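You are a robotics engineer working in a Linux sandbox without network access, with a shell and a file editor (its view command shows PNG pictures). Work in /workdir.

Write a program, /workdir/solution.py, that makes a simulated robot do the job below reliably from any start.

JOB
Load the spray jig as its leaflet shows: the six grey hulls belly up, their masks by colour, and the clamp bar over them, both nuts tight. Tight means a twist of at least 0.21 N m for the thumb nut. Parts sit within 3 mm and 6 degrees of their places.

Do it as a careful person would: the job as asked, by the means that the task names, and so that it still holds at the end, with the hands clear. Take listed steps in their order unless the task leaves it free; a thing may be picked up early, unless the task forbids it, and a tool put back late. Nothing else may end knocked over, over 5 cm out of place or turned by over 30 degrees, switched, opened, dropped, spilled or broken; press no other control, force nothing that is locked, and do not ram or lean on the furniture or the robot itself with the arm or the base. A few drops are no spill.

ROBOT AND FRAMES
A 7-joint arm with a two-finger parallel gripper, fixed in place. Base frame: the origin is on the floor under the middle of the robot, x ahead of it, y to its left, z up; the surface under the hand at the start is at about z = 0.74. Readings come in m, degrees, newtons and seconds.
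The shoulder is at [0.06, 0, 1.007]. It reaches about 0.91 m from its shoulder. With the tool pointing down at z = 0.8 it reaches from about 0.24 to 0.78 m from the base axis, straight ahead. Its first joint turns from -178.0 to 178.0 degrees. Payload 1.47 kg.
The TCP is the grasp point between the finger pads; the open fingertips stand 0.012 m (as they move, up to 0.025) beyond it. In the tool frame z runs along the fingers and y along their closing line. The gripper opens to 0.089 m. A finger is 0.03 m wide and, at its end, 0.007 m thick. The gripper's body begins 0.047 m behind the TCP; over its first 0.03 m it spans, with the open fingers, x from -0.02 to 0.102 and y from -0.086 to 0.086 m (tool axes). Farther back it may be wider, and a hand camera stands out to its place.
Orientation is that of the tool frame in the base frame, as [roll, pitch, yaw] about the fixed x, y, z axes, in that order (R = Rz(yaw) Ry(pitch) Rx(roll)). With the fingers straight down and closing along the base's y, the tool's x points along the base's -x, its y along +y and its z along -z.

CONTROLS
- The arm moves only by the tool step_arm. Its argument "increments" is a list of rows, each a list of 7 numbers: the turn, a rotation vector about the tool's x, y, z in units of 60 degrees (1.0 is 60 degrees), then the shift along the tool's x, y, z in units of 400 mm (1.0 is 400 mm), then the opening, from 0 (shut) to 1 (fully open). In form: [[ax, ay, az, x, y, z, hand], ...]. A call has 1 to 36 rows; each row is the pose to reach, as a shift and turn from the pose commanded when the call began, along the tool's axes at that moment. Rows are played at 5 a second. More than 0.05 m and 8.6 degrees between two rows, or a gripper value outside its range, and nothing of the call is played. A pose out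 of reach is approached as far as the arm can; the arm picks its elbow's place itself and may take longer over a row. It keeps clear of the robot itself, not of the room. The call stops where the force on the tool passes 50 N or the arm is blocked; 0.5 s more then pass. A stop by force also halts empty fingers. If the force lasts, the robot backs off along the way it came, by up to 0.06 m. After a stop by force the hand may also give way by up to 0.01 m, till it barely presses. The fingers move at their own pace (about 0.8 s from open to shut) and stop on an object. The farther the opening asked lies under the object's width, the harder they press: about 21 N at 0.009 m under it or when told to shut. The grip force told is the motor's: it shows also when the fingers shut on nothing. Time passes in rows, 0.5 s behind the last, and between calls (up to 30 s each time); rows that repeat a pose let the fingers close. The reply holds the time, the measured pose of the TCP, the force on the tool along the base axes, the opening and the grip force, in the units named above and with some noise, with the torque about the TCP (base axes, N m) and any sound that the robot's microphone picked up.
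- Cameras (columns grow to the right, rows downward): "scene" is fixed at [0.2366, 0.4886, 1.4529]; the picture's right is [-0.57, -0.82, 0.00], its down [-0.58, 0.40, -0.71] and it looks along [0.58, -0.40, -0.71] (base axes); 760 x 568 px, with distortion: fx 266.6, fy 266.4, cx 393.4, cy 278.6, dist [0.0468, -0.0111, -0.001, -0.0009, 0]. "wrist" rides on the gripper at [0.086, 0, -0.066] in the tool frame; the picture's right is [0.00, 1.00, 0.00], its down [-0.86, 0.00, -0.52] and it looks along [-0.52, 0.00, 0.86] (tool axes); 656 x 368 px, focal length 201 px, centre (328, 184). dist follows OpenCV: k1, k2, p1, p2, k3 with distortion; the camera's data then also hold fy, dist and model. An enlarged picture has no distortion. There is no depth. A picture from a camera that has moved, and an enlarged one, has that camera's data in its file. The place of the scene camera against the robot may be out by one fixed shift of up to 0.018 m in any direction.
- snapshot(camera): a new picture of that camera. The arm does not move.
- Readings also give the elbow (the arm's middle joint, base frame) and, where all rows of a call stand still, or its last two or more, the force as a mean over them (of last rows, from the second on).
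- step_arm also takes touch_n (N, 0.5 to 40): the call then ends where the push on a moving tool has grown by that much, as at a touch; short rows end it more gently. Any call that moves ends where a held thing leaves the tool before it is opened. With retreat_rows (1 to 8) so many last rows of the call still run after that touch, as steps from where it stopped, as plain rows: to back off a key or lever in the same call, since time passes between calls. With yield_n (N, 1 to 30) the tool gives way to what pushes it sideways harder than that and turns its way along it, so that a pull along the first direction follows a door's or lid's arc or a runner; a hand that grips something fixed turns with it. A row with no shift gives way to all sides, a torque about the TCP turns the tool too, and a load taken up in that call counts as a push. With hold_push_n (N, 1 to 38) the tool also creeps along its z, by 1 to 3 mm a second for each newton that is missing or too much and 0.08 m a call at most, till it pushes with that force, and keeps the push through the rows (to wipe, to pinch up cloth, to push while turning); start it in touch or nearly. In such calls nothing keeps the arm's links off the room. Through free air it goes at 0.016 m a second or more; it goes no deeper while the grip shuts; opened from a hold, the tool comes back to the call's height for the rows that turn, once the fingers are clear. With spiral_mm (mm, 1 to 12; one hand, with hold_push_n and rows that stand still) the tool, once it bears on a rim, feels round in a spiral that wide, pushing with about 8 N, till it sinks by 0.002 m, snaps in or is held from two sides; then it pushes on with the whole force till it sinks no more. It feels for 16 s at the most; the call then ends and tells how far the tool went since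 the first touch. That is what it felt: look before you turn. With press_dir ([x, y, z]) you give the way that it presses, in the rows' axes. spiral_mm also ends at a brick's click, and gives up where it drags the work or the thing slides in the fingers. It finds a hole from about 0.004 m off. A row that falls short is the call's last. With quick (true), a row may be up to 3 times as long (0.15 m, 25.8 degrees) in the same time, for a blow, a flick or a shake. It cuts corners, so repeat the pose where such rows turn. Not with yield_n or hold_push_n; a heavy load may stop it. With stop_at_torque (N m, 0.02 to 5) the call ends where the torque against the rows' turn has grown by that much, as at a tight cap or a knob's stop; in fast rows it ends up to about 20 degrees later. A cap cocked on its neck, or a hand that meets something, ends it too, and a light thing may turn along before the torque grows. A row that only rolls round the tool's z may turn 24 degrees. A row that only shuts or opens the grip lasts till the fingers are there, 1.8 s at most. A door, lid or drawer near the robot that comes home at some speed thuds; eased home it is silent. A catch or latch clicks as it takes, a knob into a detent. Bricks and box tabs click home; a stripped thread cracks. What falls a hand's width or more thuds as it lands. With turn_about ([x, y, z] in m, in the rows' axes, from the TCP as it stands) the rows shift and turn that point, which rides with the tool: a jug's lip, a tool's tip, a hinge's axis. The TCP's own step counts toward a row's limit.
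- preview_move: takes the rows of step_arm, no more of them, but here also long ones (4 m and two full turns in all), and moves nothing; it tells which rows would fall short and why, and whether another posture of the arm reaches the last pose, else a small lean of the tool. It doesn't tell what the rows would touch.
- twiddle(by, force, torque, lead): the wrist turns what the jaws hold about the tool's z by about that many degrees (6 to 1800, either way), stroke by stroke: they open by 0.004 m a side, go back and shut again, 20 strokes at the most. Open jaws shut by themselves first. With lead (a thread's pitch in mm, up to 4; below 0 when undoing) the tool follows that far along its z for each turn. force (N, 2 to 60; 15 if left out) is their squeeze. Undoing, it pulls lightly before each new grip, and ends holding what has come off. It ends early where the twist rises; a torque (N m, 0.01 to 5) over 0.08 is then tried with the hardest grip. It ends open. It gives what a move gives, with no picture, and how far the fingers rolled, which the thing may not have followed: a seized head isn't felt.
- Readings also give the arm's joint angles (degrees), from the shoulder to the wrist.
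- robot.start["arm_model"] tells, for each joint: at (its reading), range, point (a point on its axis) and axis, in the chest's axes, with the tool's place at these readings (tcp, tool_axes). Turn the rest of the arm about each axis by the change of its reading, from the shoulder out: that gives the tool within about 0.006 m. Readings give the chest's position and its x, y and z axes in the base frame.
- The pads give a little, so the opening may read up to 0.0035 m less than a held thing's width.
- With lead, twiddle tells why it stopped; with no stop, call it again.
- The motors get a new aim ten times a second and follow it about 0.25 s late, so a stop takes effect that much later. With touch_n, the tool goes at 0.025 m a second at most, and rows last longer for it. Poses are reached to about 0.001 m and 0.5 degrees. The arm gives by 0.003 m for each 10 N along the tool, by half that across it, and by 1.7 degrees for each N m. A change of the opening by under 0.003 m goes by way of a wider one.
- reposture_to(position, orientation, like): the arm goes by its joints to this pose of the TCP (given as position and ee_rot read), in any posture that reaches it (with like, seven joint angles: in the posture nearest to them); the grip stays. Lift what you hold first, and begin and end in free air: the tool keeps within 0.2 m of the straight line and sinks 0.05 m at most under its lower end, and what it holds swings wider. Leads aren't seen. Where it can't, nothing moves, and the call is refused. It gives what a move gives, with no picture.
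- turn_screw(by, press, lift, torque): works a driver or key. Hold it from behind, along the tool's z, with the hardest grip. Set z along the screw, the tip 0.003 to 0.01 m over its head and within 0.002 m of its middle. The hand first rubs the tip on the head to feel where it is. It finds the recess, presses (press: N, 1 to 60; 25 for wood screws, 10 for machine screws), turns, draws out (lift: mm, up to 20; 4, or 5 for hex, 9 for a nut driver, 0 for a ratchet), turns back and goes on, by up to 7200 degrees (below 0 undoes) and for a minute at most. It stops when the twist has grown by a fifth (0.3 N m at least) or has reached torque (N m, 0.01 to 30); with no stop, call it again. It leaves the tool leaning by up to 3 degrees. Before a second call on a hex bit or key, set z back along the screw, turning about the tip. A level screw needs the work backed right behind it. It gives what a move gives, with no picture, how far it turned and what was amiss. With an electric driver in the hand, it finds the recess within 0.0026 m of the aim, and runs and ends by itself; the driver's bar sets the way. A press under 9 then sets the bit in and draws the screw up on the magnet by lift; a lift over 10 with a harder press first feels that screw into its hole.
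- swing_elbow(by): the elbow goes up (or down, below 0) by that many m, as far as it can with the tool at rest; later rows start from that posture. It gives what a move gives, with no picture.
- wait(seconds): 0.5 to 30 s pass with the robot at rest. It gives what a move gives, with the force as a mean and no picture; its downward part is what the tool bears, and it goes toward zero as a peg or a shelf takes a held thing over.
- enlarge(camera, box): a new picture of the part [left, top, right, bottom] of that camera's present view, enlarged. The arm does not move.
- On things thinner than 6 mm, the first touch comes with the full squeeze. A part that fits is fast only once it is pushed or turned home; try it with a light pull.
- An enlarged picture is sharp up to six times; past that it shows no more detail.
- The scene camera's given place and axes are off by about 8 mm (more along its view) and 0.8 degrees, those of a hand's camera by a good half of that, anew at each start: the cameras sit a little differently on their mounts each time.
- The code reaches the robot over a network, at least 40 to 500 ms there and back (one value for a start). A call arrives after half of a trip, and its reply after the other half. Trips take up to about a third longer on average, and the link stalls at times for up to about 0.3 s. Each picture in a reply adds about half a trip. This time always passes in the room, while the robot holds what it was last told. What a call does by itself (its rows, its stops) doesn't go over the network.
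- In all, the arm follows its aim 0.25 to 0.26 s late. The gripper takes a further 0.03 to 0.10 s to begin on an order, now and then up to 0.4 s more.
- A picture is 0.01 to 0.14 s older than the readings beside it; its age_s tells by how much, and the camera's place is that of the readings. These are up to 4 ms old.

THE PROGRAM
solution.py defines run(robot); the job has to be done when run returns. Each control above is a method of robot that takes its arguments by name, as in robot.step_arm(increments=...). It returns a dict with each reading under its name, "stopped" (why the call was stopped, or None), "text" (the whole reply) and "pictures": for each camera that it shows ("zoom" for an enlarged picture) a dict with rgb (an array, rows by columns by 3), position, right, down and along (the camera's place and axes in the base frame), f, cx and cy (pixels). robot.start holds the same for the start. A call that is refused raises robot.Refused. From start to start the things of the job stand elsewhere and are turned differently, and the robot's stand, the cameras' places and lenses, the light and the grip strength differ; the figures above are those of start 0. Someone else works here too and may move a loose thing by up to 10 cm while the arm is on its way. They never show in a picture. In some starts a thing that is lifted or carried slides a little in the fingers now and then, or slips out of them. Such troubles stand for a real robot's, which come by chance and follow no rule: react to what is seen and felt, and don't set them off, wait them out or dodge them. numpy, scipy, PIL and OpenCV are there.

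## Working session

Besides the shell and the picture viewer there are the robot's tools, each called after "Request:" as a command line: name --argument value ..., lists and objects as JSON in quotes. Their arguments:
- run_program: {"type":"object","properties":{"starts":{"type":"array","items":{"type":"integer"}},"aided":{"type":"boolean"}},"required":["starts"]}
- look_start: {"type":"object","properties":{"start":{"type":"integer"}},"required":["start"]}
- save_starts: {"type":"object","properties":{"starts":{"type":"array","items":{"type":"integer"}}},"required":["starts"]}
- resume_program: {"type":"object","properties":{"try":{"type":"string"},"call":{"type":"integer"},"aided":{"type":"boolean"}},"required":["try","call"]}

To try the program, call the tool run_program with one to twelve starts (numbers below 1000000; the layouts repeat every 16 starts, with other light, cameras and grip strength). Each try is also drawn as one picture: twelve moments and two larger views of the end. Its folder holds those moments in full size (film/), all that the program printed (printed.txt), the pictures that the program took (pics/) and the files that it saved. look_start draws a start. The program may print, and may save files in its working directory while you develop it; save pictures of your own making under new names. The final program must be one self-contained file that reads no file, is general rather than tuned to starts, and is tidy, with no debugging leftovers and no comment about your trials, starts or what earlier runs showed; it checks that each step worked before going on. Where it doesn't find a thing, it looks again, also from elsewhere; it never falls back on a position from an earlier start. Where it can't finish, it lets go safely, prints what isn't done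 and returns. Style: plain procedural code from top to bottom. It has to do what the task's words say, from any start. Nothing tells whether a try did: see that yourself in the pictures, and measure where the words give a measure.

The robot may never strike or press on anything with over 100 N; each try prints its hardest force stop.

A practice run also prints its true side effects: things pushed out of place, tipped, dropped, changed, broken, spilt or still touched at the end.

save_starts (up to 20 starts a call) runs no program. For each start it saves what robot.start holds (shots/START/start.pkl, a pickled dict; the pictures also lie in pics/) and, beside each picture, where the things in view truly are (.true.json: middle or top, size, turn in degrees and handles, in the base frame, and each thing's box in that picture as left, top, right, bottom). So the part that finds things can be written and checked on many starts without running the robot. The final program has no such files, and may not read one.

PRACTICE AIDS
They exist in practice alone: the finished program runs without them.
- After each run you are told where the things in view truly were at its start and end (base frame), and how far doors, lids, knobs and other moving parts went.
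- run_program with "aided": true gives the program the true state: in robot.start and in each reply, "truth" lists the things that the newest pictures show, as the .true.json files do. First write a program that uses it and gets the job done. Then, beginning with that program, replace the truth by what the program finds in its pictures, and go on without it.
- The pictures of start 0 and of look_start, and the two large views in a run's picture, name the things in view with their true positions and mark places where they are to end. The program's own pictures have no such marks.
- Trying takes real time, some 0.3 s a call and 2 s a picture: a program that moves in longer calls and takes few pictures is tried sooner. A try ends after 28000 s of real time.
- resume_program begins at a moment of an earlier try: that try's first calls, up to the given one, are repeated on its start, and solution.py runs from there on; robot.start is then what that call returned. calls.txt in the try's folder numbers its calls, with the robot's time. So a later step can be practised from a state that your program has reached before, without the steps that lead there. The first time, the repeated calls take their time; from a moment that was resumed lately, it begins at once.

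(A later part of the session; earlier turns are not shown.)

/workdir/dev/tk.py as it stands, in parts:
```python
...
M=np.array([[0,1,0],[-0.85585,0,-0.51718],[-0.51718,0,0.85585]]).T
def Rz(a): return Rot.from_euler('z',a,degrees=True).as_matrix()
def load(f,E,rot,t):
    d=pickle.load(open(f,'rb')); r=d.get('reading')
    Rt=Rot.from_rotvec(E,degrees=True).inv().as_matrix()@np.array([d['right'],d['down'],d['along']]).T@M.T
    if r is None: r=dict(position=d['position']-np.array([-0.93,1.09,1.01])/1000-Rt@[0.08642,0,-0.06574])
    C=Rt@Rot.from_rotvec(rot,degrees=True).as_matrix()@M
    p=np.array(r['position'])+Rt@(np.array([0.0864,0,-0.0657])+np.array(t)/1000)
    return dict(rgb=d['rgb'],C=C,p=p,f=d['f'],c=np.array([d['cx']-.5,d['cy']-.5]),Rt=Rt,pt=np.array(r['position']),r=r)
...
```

View /workdir/v.png

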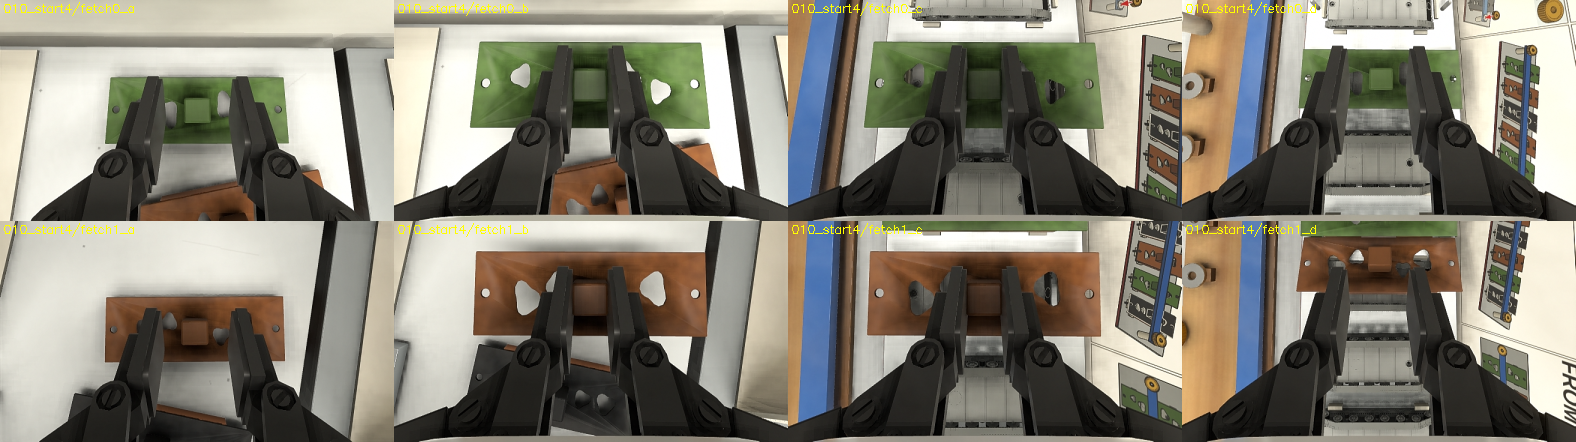

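```bash
cd /workdir/dev; cat > w3.py <<'E'
from tk import *
for D in ('009_start1','010_start4','010_start7'):
    A=[]
    for f in sorted(glob.glob(f'/workdir/runs/{D}/*.pkl')):
        d=pickle.load(open(f,'rb')); r=d['reading']
        if d['rgb'].shape[0]!=368: continue
        R=Rot.from_euler('xyz',r['ee_rot'],degrees=True).as_matrix(); C=np.array([d['right'],d['down'],d['along']]).T
        A.append(np.r_[(d['position']-r['position']-R@[0.0864,0,-0.0657])*1000,Rot.from_matrix(C@M.T@R.T).as_rotvec(degrees=True)])
    A=np.array(A); m=np.median(A,0); print(D,len(A),m,(A-m).std(0),np.abs(A-m).max(0))
def att(yaw,pitch=0): return Rot.from_euler('ZXY',[yaw,180,pitch],degrees=True).as_matrix()
def cov(P):
    def res(x):
        out=[]
        for p,R,sides in P:
            C=R@Rot.from_rotvec(x[:3]).as_matrix()@M; c=p+R@(np.array([0.0864,0,-0.0657])+x[3:6])
            for s in sides:
                X=np.array([[s*.204+a*.0186,-.0566+b*.0093,.752] for a in(-1,1) for b in (-1,1)])@Rz(np.degrees(x[8])).T+[x[6],x[7],0]
                q=(X-c)@C; uv=q[:,:2]/q[:,2:]*201+[328,184]
                assert (uv>0).all() and (uv<[656,368]).all(),(p,s,uv)
                out.append(q[:,:2]/q[:,2:]*np.linalg.norm(q,axis=1).mean())
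        return np.concatenate(out).ravel()
    r0=res(np.zeros(9)); Jm=np.array([(res(np.eye(9)[k]*1e-6)-r0)/1e-6 for k in range(9)]).T
    n=len(r0)//8; N=np.eye(len(r0))*0.05e-3**2+np.kron(np.eye(n),np.kron(np.ones((4,4)),np.eye(2)))*0.1e-3**2
    G=np.linalg.pinv(Jm); V=G@N@G.T
    out=[]
    for X in ([0,0,.015],[0,.059,.025],[0,0,.06],[.04,0,.012]):
        def f(x):
            c=np.array([0.0864,0,-0.0657]); d=Rot.from_rotvec(x[:3]).as_matrix()@(X-c); c=c+x[3:6]
            return (c+d*(X[2]-c[2])/d[2])[:2]
        K=np.array([(f(np.eye(9)[k]*1e-6)-f(np.zeros(9)))/1e-6 for k in range(9)]).T; out+=list(np.sqrt(np.diag(K@V@K.T))*1000)
    print(np.round(out,2),'rot',np.degrees(np.sqrt(np.diag(V))[:3]).round(3),'t',(np.sqrt(np.diag(V))[3:8]*1000).round(2))
def over(s,yaw,dx=0,dy=0,z=0.835,pitch=0):
    R=att(yaw,pitch); return np.array([s*.204,-.0566,z])-Rz(yaw)@[dx,dy,0],R,[s]
hi=(np.array([0,-.1,.98]),att(90),[-1,1])
cov([hi,over(-1,210),over(-1,30),over(1,150),over(1,-30)])
cov([hi,over(-1,210,0,.06),over(-1,30,.05),over(1,150,.05),over(1,-30,0,-.06)])
cov([hi,over(-1,210,-.01),over(-1,30,.07,.08),over(1,150,.07,-.08),over(1,-30,-.01)])
cov([hi,over(-1,210,-.02),over(-1,120,.08,.1),over(-1,30,-.02),over(1,150,-.02),over(1,60,.08,-.1),over(1,-30,-.02)])
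cov([hi,over(-1,210,-.02),over(-1,30,.08,.0),over(1,150,-.02),over(1,-30,0.08)])
E
python w3.py
```

```text
009_start1 102 [-0.9005  1.1003  1.0001  0.1178 -0.1333 -0.0611] [0.2019 0.1997 1.2518 0.0971 0.0724 0.0717] [ 0.7213  0.7629 12.5519  0.8515  0.5912  0.5188]
010_start4 34 [-0.8717 -0.9968  0.8897 -0.0211  0.0577 -0.0584] [0.2213 0.195  0.1874 0.0301 0.0326 0.0418] [0.8119 0.4332 0.6104 0.0803 0.0742 0.09  ]
010_start7 34 [ 0.8233  0.5996  0.8836 -0.045  -0.0322  0.0823] [0.2159 0.188  0.2127 0.0298 0.0339 0.0356] [0.4324 0.4686 0.4658 0.0686 0.0845 0.0776]
[0.11 0.07 0.1  0.15 0.07 0.06 0.13 0.08] rot [0.027 0.05  0.024] t [0.26 0.13 0.17 0.06 0.05]
[0.11 0.06 0.09 0.14 0.06 0.05 0.09 0.07] rot [0.023 0.039 0.019] t [0.2  0.11 0.17 0.05 0.05]
[0.11 0.07 0.1  0.12 0.06 0.05 0.07 0.07] rot [0.025 0.027 0.016] t [0.13 0.1  0.17 0.06 0.05]
[0.09 0.05 0.08 0.08 0.05 0.04 0.07 0.06] rot [0.018 0.025 0.022] t [0.1  0.09 0.1  0.05 0.04]
[0.11 0.07 0.1  0.13 0.06 0.05 0.09 0.07] rot [0.025 0.04  0.021] t [0.2  0.11 0.17 0.06 0.05]
```

```bash
mkdir -p /workdir/src; cd /workdir; cat > src/a_head.py <<'E'
"""Loads the spray jig: hulls, masks, spacer sleeves, clamp bar, washers and thumb nuts, in the leaflet's order.

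All work is done in the jig's frame: x along the jig, y towards its leaflet, z up from the floor.
Lengths are in metres and angles in degrees. A pose is a 4 x 4 matrix.
"""
import cv2
import numpy as np
from scipy.optimize import least_squares
from scipy.spatial.transform import Rotation

# The arm and its hand camera.
SHOULDER = np.array([0.06, 0.0, 1.007])
UPPER_ARM, FOREARM, WRIST_OFFSET, TOOL_LENGTH = 0.2977, 0.3512, 0.076, 0.2468
FULL_OPENING = 0.0887
CAMERA_MOUNT = np.array([[0, -0.85585, -0.51718, 0.0864], [1, 0, 0, 0], [0, -0.51718, 0.85585, -0.0657], [0, 0, 0, 1]])

# The bench and the jig.
TABLE, BOARD, PLATE = 0.740, 0.746, 0.752
STUD_TOP = 0.810
NESTS = (-0.160, -0.096, -0.032, 0.032, 0.096, 0.160)
STUDS = (-0.212, 0.212)
LABEL_X, LABEL_Y = 0.204, -0.0566

state = {}


class Trouble(Exception):
    """A step that cannot be finished."""


# ---------------------------------------------------------------- geometry

def wrap(angle):
    return (angle + 180) % 360 - 180


def pose(x=0.0, y=0.0, z=0.0, yaw=0.0, pitch=0.0, roll=0.0):
    matrix = np.eye(4)
    matrix[:3, :3] = Rotation.from_euler('ZYX', [yaw, pitch, roll], degrees=True).as_matrix()
    matrix[:3, 3] = x, y, z
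    return matrix


def hand_pose(x, y, z, yaw, pitch=0.0, roll=0.0):
    """The tool pointing down with its camera on the side given by yaw; pitch swings the fingers to that side."""
    return pose(x, y, z, yaw, roll=180) @ pose(pitch=pitch, roll=roll)


def twist(vector):
    """The pose made of a shift and a rotation vector in radians."""
    matrix = np.eye(4)
    matrix[:3, :3] = cv2.Rodrigues(np.array(vector[3:], float))[0]
    matrix[:3, 3] = vector[:3]
    return matrix


def untwist(matrix):
    return np.r_[matrix[:3, 3], Rotation.from_matrix(matrix[:3, :3]).as_rotvec()]


def inverse(matrix):
    return np.linalg.inv(matrix)


def apply(matrix, points):
    return np.asarray(points, float) @ matrix[:3, :3].T + matrix[:3, 3]


def raised(matrix, height):
    return pose(z=height) @ matrix


def moved_to(matrix, x, y, z):
    result = matrix.copy()
    result[:3, 3] = x, y, z
    return result


def difference(a, b):
    """The distance and the angle between two poses."""
    step = untwist(inverse(a) @ b)
    return np.linalg.norm(step[:3]), np.degrees(np.linalg.norm(step[3:]))


def heading(matrix):
    return np.degrees(np.arctan2(matrix[1, 0], matrix[0, 0]))


def hand_yaw(tool):
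    return np.degrees(np.arctan2(tool[1, 1], tool[0, 1])) + 90


def shoulder():
    return apply(state['from_base'], SHOULDER)


def bearing(point):
    """The direction in which the shoulder sees a point."""
    return np.degrees(np.arctan2(point[1] - shoulder()[1], point[0] - shoulder()[0]))


def fingertip(opening):
    """How far the fingertips stand beyond the TCP."""
    return np.sqrt(0.055 ** 2 - (opening / 2 - 0.0088) ** 2) - 0.02974


def posture(tool):
    """With the elbow up: the wrist's distance from the shoulder, the wrist's bend and the last joint's angle."""
    along = tool[:3, 2]
    flange = tool[:3, 3] - TOOL_LENGTH * along - shoulder()
    forearm = np.r_[flange[:2], 0.0]
    for _ in range(6):
        across = forearm - (forearm @ along) * along
        across /= np.linalg.norm(across) + 1e-9
        wrist = flange - WRIST_OFFSET * across
        span, level = np.linalg.norm(wrist), np.linalg.norm(wrist[:2])
        corner = np.arccos(np.clip((span ** 2 + FOREARM ** 2 - UPPER_ARM ** 2) / (2 * span * FOREARM), -1, 1))
        slope = np.arctan2(wrist[2], level) - corner - np.radians(12.75)
        forearm = np.r_[np.cos(slope) * wrist[:2] / level, np.sin(slope)]
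    return span, np.degrees(np.arccos(forearm @ along)), -np.degrees(np.arctan2(across @ tool[:3, 1], across @ tool[:3, 0]))


E
cat > src/b_move.py <<'E'
# ---------------------------------------------------------------- moving

def note(reply):
    state['reply'] = reply
    roll, pitch, yaw = reply['ee_rot']
    state['tool'] = state['from_base'] @ pose(*reply['position'], yaw, pitch, roll)
    return reply


def play(robot, poses, opening=None, **options):
    """Runs the tool through the poses. Returns why it stopped early, or None."""
    if opening is not None:
        state['opening'] = opening
    hand = float(np.clip(state['opening'] / FULL_OPENING, 0, 1))
    for first in range(0, len(poses), 36):
        batch = poses[first:first + 36]
        steps = [untwist(inverse(state['aim']) @ target) for target in batch]
        rows = [[*(np.degrees(step[3:]) / 60).tolist(), *(step[:3] / 0.4).tolist(), hand] for step in steps]
        stopped = note(robot.step_arm(increments=rows, **options))['stopped']
        distance, angle = difference(batch[-1], state['tool'])
        if stopped or distance > 0.008 or angle > 3:
            state['aim'] = state['tool']
            return stopped or 'the arm fell short'
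        # The commanded pose is not reported, so its estimate leans on the readings, the more the longer the move.
        trust = min(0.7, 0.2 + 2 * np.linalg.norm(steps[-1][:3]))
        error = untwist(inverse(batch[-1]) @ state['tool'])
        state['aim'] = batch[-1] @ twist(error * np.repeat([trust, 0.25], 3))
    return None


def line(start, end, step=0.04):
    """Poses from start to end. The hand turns the way round that keeps the last joint off its ends."""
    yaws = [bearing(at[:3, 3]) + wrap(hand_yaw(at) - bearing(at[:3, 3])) for at in (start, end)]
    swing = wrap(bearing(end[:3, 3]) - bearing(start[:3, 3])) - bearing(end[:3, 3]) + bearing(start[:3, 3])
    turn = yaws[1] - yaws[0] + swing
    if abs(wrap(turn)) < 5:
        turn = wrap(turn)
    lean = pose(yaw=-yaws[0]) @ start
    change = untwist(inverse(lean) @ pose(yaw=-yaws[1]) @ end)[3:]
    shift = end[:3, 3] - start[:3, 3]
    count = int(max(1, np.ceil(np.linalg.norm(shift) / step), np.ceil((abs(turn) + np.degrees(np.linalg.norm(change))) / 8.2)))
    return [moved_to(pose(yaw=yaws[0] + turn * share) @ lean @ twist([0, 0, 0, *change * share]), *start[:3, 3] + shift * share)
            for share in np.arange(1, count + 1) / count]


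def move(robot, *targets, opening=None, step=0.04):
    """A move through free air. Upright stretches are taken slowly."""
    poses = [state['aim']]
    for target in targets:
        distance, angle = difference(poses[-1], target)
        if distance > 0.002 or angle > 1 or target is targets[-1]:
            upright = np.linalg.norm(target[:2, 3] - poses[-1][:2, 3]) < 0.005
            poses += line(poses[-1], target, min(step, 0.025) if upright else step)
    stopped = play(robot, poses[1:] + poses[-1:], opening)
    if stopped:
        raise Trouble('a move was cut short: ' + stopped)


def settle(robot, target, tolerance=0.0006):
    """Moves to a nearby pose and nudges the tool till it stands there."""
    move(robot, target, step=0.01)
    for _ in range(3):
        error = state['tool'][:3, 3] - target[:3, 3]
        if np.linalg.norm(error[:2]) < tolerance:
            break
        play(robot, [pose(*-0.7 * error * [1, 1, 0]) @ state['aim']])


def feel(robot, target, force):
    """A slow move that ends at a touch. Returns whether it did."""
    return play(robot, line(state['aim'], target, 0.005), touch_n=force) is not None


def set_fingers(robot, opening):
    play(robot, [state['aim']], opening)
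    return state['reply']['width']


def change_frame(origin):
    """Makes the given pose the origin of all further work."""
    for name in ('from_base', 'aim', 'tool'):
        state[name] = inverse(origin) @ state[name]


E
cat > dev/e3.py <<'E'
import pickle
def shot(robot, name, X=None, times=1, uv=None):
    if times == 1: r = robot.snapshot(camera='wrist'); d = dict(r['pictures']['wrist'])
    else:
        if uv is None:
            q = apply(inverse(state['tool'] @ CAMERA_MOUNT), X); uv = 328 + 201.3 * q[0] / q[2], 184 + 201.3 * q[1] / q[2]
        w, h = 328 / times, 184 / times
        u = np.clip(uv[0], w, 656 - w); v = np.clip(uv[1], h, 368 - h)
        r = robot.enlarge(camera='wrist', box=[int(round(x)) for x in (u - w, v - h, u + w, v + h)]); d = dict(r['pictures']['zoom'])
    d['reading'] = {k: v for k, v in state['reply'].items() if k != 'pictures'}; d['truth'] = r.get('truth'); d['jig'] = state['jig']
    pickle.dump(d, open(name + '.pkl', 'wb')); cv2.imwrite(name + '.png', d['rgb'][:, :, ::-1])
    open('log.txt', 'a').write('%s t%.0f %s %s\n' % (name, state['reply']['t'], np.round(state['reply']['joint angles']), np.round(posture(state['tool']), 2)))
def run(robot):
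    j = [t for t in robot.start['truth'] if t['name'] == 'spray jig'][0]
    state.update(from_base=np.eye(4), opening=FULL_OPENING, jig=j)
    note(robot.start); state['aim'] = state['tool']
    p = state['tool'][:3, 3]
    def station(az): return hand_pose(*(SHOULDER[:2] + 0.32 * np.array([np.cos(np.radians(az)), np.sin(np.radians(az))])), 1.07, az + 90, 20)
    az = bearing(p)
    move(robot, moved_to(state['aim'], *station(az)[:3, 3]), station(az), station(15))
    shot(robot, 'scan15')
    if j['yaw'] > -60: move(robot, station(50)); shot(robot, 'scan50')
    change_frame(pose(*j['centre'][:2], 0, j['yaw']))
    move(robot, hand_pose(0, -0.1, 0.98, 90))
    shot(robot, 'top')
    shot(robot, 'c0', [-LABEL_X, LABEL_Y, PLATE], 6); shot(robot, 'c1', [LABEL_X, LABEL_Y, PLATE], 6)
    k = 2
    for side, turn, dx, dy in ((-1, 90, -0.01, 0), (-1, -90, 0.07, 0.08), (1, -90, -0.01, 0), (1, 90, 0.07, -0.08)):
        X = [side * LABEL_X, LABEL_Y, PLATE]
        move(robot, pose(X[0], X[1], 0.845, bearing(X) + turn) @ hand_pose(-dx, -dy, 0, 0))
        shot(robot, 'c%d' % k, X, 5); k += 1
    move(robot, hand_pose(0.135, -0.01, 0.87, 0))
    shot(robot, 'leaf', [0.135, 0.096, 0.783], 2)
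    move(robot, hand_pose(0.28, 0.017, 0.97, 0, 22)); shot(robot, 'right', times=1.8, uv=(328, 145))
    move(robot, hand_pose(0, -0.13, 0.97, 90)); shot(robot, 'mid', times=1.8, uv=(328, 125))
    move(robot, hand_pose(-0.28, 0.017, 0.97, 180, 22)); shot(robot, 'left', times=1.8, uv=(328, 145))
E
cat src/a_head.py src/b_move.py dev/e3.py > solution.py; python - <<'E'
import pickle,glob,numpy as np,sys
sys.path.insert(0,'/workdir'); import solution as s
s.state['from_base']=np.eye(4)
for f in ['009_start1/hull0_hover','009_start1/washer0_hover','009_start1/mask5_hover','010_start4/fetch0_a','010_start4/fetch0_c','010_start4/drag5_a','010_start7/drag5_a','010_start9/drag4_a','010_start7/left']:
    r=pickle.load(open('runs/'+f+'.pkl','rb'))['reading']; s.note(r); print(f,np.round(r['joint angles']),np.round(s.posture(s.state['tool']),3))
E
```

```text
009_start1/hull0_hover [ 74.   5. -21. 141.   3.  34. -31.] [  0.339  34.469 -28.572]
009_start1/washer0_hover [ 34. -31. -32. 170. -25.  40.  25.] [ 0.187 36.907  7.412]
009_start1/mask5_hover [ 125.  -51. -142.   73.  -32.   59.  -16.] [  0.584  53.903 -33.308]
010_start4/fetch0_a [ 27.  61. -14.  63.  69.  28. -75.] [  0.608  22.328 -71.415]
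010_start4/fetch0_c [  32.   32.    0.  105.   49.   66. -134.] [   0.49    65.636 -133.716]
010_start4/drag5_a [ 60.  67.  25.  58. -65.  30. -32.] [  0.613  20.314 -43.546]
010_start7/drag5_a [-109.  -56.  172.   79.  -14.    0.   23.] [ 0.624 16.885 99.351]
010_start9/drag4_a [  82.   63.   18.   57.  112.  -35. -106.] [  0.571  14.508 115.712]
010_start7/left [  4. -17.  75. 132. -10.  24.  46.] [ 0.39  31.4   67.935]
```

```bash
cd /workdir; ls; ls src dev runs | head -120; cat src/a_head.py
```

```text
allstarts.txt
dev
m_scene.png
m_wrist.png
pics
runs
shots
solution.py
src
start0
v.png
v1.png
v2.png
dev:
base.py
cal1.py
e1.py
e2.py
e3.py
g1.py
g2.py
g3.py
g4.py
g5.py
lay.py
lib.py
mont.py
tk.py
w1.py
w2.py
w3.py

runs:
002_start1
003_start1
004_start1
005_start1
006_start0
006_start1000
006_start11
006_start13
006_start17
006_start2
006_start3
006_start33
006_start5
006_start54321
006_start6
006_start8
007_start1
008_start1
009_start1
010_start1
010_start4
010_start7
010_start9

src:
a_head.py
b_move.py
"""Loads the spray jig: hulls, masks, spacer sleeves, clamp bar, washers and thumb nuts, in the leaflet's order.

All work is done in the jig's frame: x along the jig, y towards its leaflet, z up from the floor.
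Lengths are in metres and angles in degrees. A pose is a 4 x 4 matrix.
"""
import cv2
import numpy as np
from scipy.optimize import least_squares
from scipy.spatial.transform import Rotation

# The arm and its hand camera.
SHOULDER = np.array([0.06, 0.0, 1.007])
UPPER_ARM, FOREARM, WRIST_OFFSET, TOOL_LENGTH = 0.2977, 0.3512, 0.076, 0.2468
FULL_OPENING = 0.0887
CAMERA_MOUNT = np.array([[0, -0.85585, -0.51718, 0.0864], [1, 0, 0, 0], [0, -0.51718, 0.85585, -0.0657], [0, 0, 0, 1]])

# The bench and the jig.
TABLE, BOARD, PLATE = 0.740, 0.746, 0.752
STUD_TOP = 0.810
NESTS = (-0.160, -0.096, -0.032, 0.032, 0.096, 0.160)
STUDS = (-0.212, 0.212)
LABEL_X, LABEL_Y = 0.204, -0.0566

state = {}


class Trouble(Exception):
    """A step that cannot be finished."""


# ---------------------------------------------------------------- geometry

def wrap(angle):
    return (angle + 180) % 360 - 180


def pose(x=0.0, y=0.0, z=0.0, yaw=0.0, pitch=0.0, roll=0.0):
    matrix = np.eye(4)
    matrix[:3, :3] = Rotation.from_euler('ZYX', [yaw, pitch, roll], degrees=True).as_matrix()
    matrix[:3, 3] = x, y, z
    return matrix


def hand_pose(x, y, z, yaw, pitch=0.0, roll=0.0):
    """The tool pointing down with its camera on the side given by yaw; pitch swings the fingers to that side."""
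    return pose(x, y, z, yaw, roll=180) @ pose(pitch=pitch, roll=roll)


def twist(vector):
    """The pose made of a shift and a rotation vector in radians."""
    matrix = np.eye(4)
    matrix[:3, :3] = cv2.Rodrigues(np.array(vector[3:], float))[0]
    matrix[:3, 3] = vector[:3]
    return matrix


def untwist(matrix):
    return np.r_[matrix[:3, 3], Rotation.from_matrix(matrix[:3, :3]).as_rotvec()]


def inverse(matrix):
    return np.linalg.inv(matrix)


def apply(matrix, points):
    return np.asarray(points, float) @ matrix[:3, :3].T + matrix[:3, 3]


def raised(matrix, height):
    return pose(z=height) @ matrix


def moved_to(matrix, x, y, z):
    result = matrix.copy()
    result[:3, 3] = x, y, z
    return result


def difference(a, b):
    """The distance and the angle between two poses."""
    step = untwist(inverse(a) @ b)
    return np.linalg.norm(step[:3]), np.degrees(np.linalg.norm(step[3:]))


def heading(matrix):
    return np.degrees(np.arctan2(matrix[1, 0], matrix[0, 0]))


def hand_yaw(tool):
    return np.degrees(np.arctan2(tool[1, 1], tool[0, 1])) + 90


def shoulder():
    return apply(state['from_base'], SHOULDER)


def bearing(point):
    """The direction in which the shoulder sees a point."""
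    return np.degrees(np.arctan2(point[1] - shoulder()[1], point[0] - shoulder()[0]))


def fingertip(opening):
    """How far the fingertips stand beyond the TCP."""
    return np.sqrt(0.055 ** 2 - (opening / 2 - 0.0088) ** 2) - 0.02974


def posture(tool):
    """With the elbow up: the wrist's distance from the shoulder, the wrist's bend and the last joint's angle."""
    along = tool[:3, 2]
    flange = tool[:3, 3] - TOOL_LENGTH * along - shoulder()
    forearm = np.r_[flange[:2], 0.0]
    for _ in range(6):
        across = forearm - (forearm @ along) * along
        across /= np.linalg.norm(across) + 1e-9
        wrist = flange - WRIST_OFFSET * across
        span, level = np.linalg.norm(wrist), np.linalg.norm(wrist[:2])
        corner = np.arccos(np.clip((span ** 2 + FOREARM ** 2 - UPPER_ARM ** 2) / (2 * span * FOREARM), -1, 1))
        slope = np.arctan2(wrist[2], level) - corner - np.radians(12.75)
        forearm = np.r_[np.cos(slope) * wrist[:2] / level, np.sin(slope)]
    return span, np.degrees(np.arccos(forearm @ along)), -np.degrees(np.arctan2(across @ tool[:3, 1], across @ tool[:3, 0]))
```

```bash
cd /workdir; cat src/b_move.py; cat dev/e3.py
```

```text
# ---------------------------------------------------------------- moving

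def note(reply):
    state['reply'] = reply
    roll, pitch, yaw = reply['ee_rot']
    state['tool'] = state['from_base'] @ pose(*reply['position'], yaw, pitch, roll)
    return reply


def play(robot, poses, opening=None, **options):
    """Runs the tool through the poses. Returns why it stopped early, or None."""
    if opening is not None:
        state['opening'] = opening
    hand = float(np.clip(state['opening'] / FULL_OPENING, 0, 1))
    for first in range(0, len(poses), 36):
        batch = poses[first:first + 36]
        steps = [untwist(inverse(state['aim']) @ target) for target in batch]
        rows = [[*(np.degrees(step[3:]) / 60).tolist(), *(step[:3] / 0.4).tolist(), hand] for step in steps]
        stopped = note(robot.step_arm(increments=rows, **options))['stopped']
        distance, angle = difference(batch[-1], state['tool'])
        if stopped or distance > 0.008 or angle > 3:
            state['aim'] = state['tool']
            return stopped or 'the arm fell short'
        # The commanded pose is not reported, so its estimate leans on the readings, the more the longer the move.
        trust = min(0.7, 0.2 + 2 * np.linalg.norm(steps[-1][:3]))
        error = untwist(inverse(batch[-1]) @ state['tool'])
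        state['aim'] = batch[-1] @ twist(error * np.repeat([trust, 0.25], 3))
    return None


def line(start, end, step=0.04):
    """Poses from start to end. The hand turns the way round that keeps the last joint off its ends."""
    yaws = [bearing(at[:3, 3]) + wrap(hand_yaw(at) - bearing(at[:3, 3])) for at in (start, end)]
    swing = wrap(bearing(end[:3, 3]) - bearing(start[:3, 3])) - bearing(end[:3, 3]) + bearing(start[:3, 3])
    turn = yaws[1] - yaws[0] + swing
    if abs(wrap(turn)) < 5:
        turn = wrap(turn)
    lean = pose(yaw=-yaws[0]) @ start
    change = untwist(inverse(lean) @ pose(yaw=-yaws[1]) @ end)[3:]
    shift = end[:3, 3] - start[:3, 3]
    count = int(max(1, np.ceil(np.linalg.norm(shift) / step), np.ceil((abs(turn) + np.degrees(np.linalg.norm(change))) / 8.2)))
    return [moved_to(pose(yaw=yaws[0] + turn * share) @ lean @ twist([0, 0, 0, *change * share]), *start[:3, 3] + shift * share)
            for share in np.arange(1, count + 1) / count]


def move(robot, *targets, opening=None, step=0.04):
    """A move through free air. Upright stretches are taken slowly."""
    poses = [state['aim']]
    for target in targets:
        distance, angle = difference(poses[-1], target)
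        if distance > 0.002 or angle > 1 or target is targets[-1]:
            upright = np.linalg.norm(target[:2, 3] - poses[-1][:2, 3]) < 0.005
            poses += line(poses[-1], target, min(step, 0.025) if upright else step)
    stopped = play(robot, poses[1:] + poses[-1:], opening)
    if stopped:
        raise Trouble('a move was cut short: ' + stopped)


def settle(robot, target, tolerance=0.0006):
    """Moves to a nearby pose and nudges the tool till it stands there."""
    move(robot, target, step=0.01)
    for _ in range(3):
        error = state['tool'][:3, 3] - target[:3, 3]
        if np.linalg.norm(error[:2]) < tolerance:
            break
        play(robot, [pose(*-0.7 * error * [1, 1, 0]) @ state['aim']])


def feel(robot, target, force):
    """A slow move that ends at a touch. Returns whether it did."""
    return play(robot, line(state['aim'], target, 0.005), touch_n=force) is not None


def set_fingers(robot, opening):
    play(robot, [state['aim']], opening)
    return state['reply']['width']


def change_frame(origin):
    """Makes the given pose the origin of all further work."""
    for name in ('from_base', 'aim', 'tool'):
        state[name] = inverse(origin) @ state[name]


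import pickle
def shot(robot, name, X=None, times=1, uv=None):
    if times == 1: r = robot.snapshot(camera='wrist'); d = dict(r['pictures']['wrist'])
    else:
        if uv is None:
            q = apply(inverse(state['tool'] @ CAMERA_MOUNT), X); uv = 328 + 201.3 * q[0] / q[2], 184 + 201.3 * q[1] / q[2]
        w, h = 328 / times, 184 / times
        u = np.clip(uv[0], w, 656 - w); v = np.clip(uv[1], h, 368 - h)
        r = robot.enlarge(camera='wrist', box=[int(round(x)) for x in (u - w, v - h, u + w, v + h)]); d = dict(r['pictures']['zoom'])
    d['reading'] = {k: v for k, v in state['reply'].items() if k != 'pictures'}; d['truth'] = r.get('truth'); d['jig'] = state['jig']
    pickle.dump(d, open(name + '.pkl', 'wb')); cv2.imwrite(name + '.png', d['rgb'][:, :, ::-1])
    open('log.txt', 'a').write('%s t%.0f %s %s\n' % (name, state['reply']['t'], np.round(state['reply']['joint angles']), np.round(posture(state['tool']), 2)))
def run(robot):
    j = [t for t in robot.start['truth'] if t['name'] == 'spray jig'][0]
    state.update(from_base=np.eye(4), opening=FULL_OPENING, jig=j)
    note(robot.start); state['aim'] = state['tool']
    p = state['tool'][:3, 3]
    def station(az): return hand_pose(*(SHOULDER[:2] + 0.32 * np.array([np.cos(np.radians(az)), np.sin(np.radians(az))])), 1.07, az + 90, 20)
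    az = bearing(p)
    move(robot, moved_to(state['aim'], *station(az)[:3, 3]), station(az), station(15))
    shot(robot, 'scan15')
    if j['yaw'] > -60: move(robot, station(50)); shot(robot, 'scan50')
    change_frame(pose(*j['centre'][:2], 0, j['yaw']))
    move(robot, hand_pose(0, -0.1, 0.98, 90))
    shot(robot, 'top')
    shot(robot, 'c0', [-LABEL_X, LABEL_Y, PLATE], 6); shot(robot, 'c1', [LABEL_X, LABEL_Y, PLATE], 6)
    k = 2
    for side, turn, dx, dy in ((-1, 90, -0.01, 0), (-1, -90, 0.07, 0.08), (1, -90, -0.01, 0), (1, 90, 0.07, -0.08)):
        X = [side * LABEL_X, LABEL_Y, PLATE]
        move(robot, pose(X[0], X[1], 0.845, bearing(X) + turn) @ hand_pose(-dx, -dy, 0, 0))
        shot(robot, 'c%d' % k, X, 5); k += 1
    move(robot, hand_pose(0.135, -0.01, 0.87, 0))
    shot(robot, 'leaf', [0.135, 0.096, 0.783], 2)
    move(robot, hand_pose(0.28, 0.017, 0.97, 0, 22)); shot(robot, 'right', times=1.8, uv=(328, 145))
    move(robot, hand_pose(0, -0.13, 0.97, 90)); shot(robot, 'mid', times=1.8, uv=(328, 125))
    move(robot, hand_pose(-0.28, 0.017, 0.97, 180, 22)); shot(robot, 'left', times=1.8, uv=(328, 145))
```

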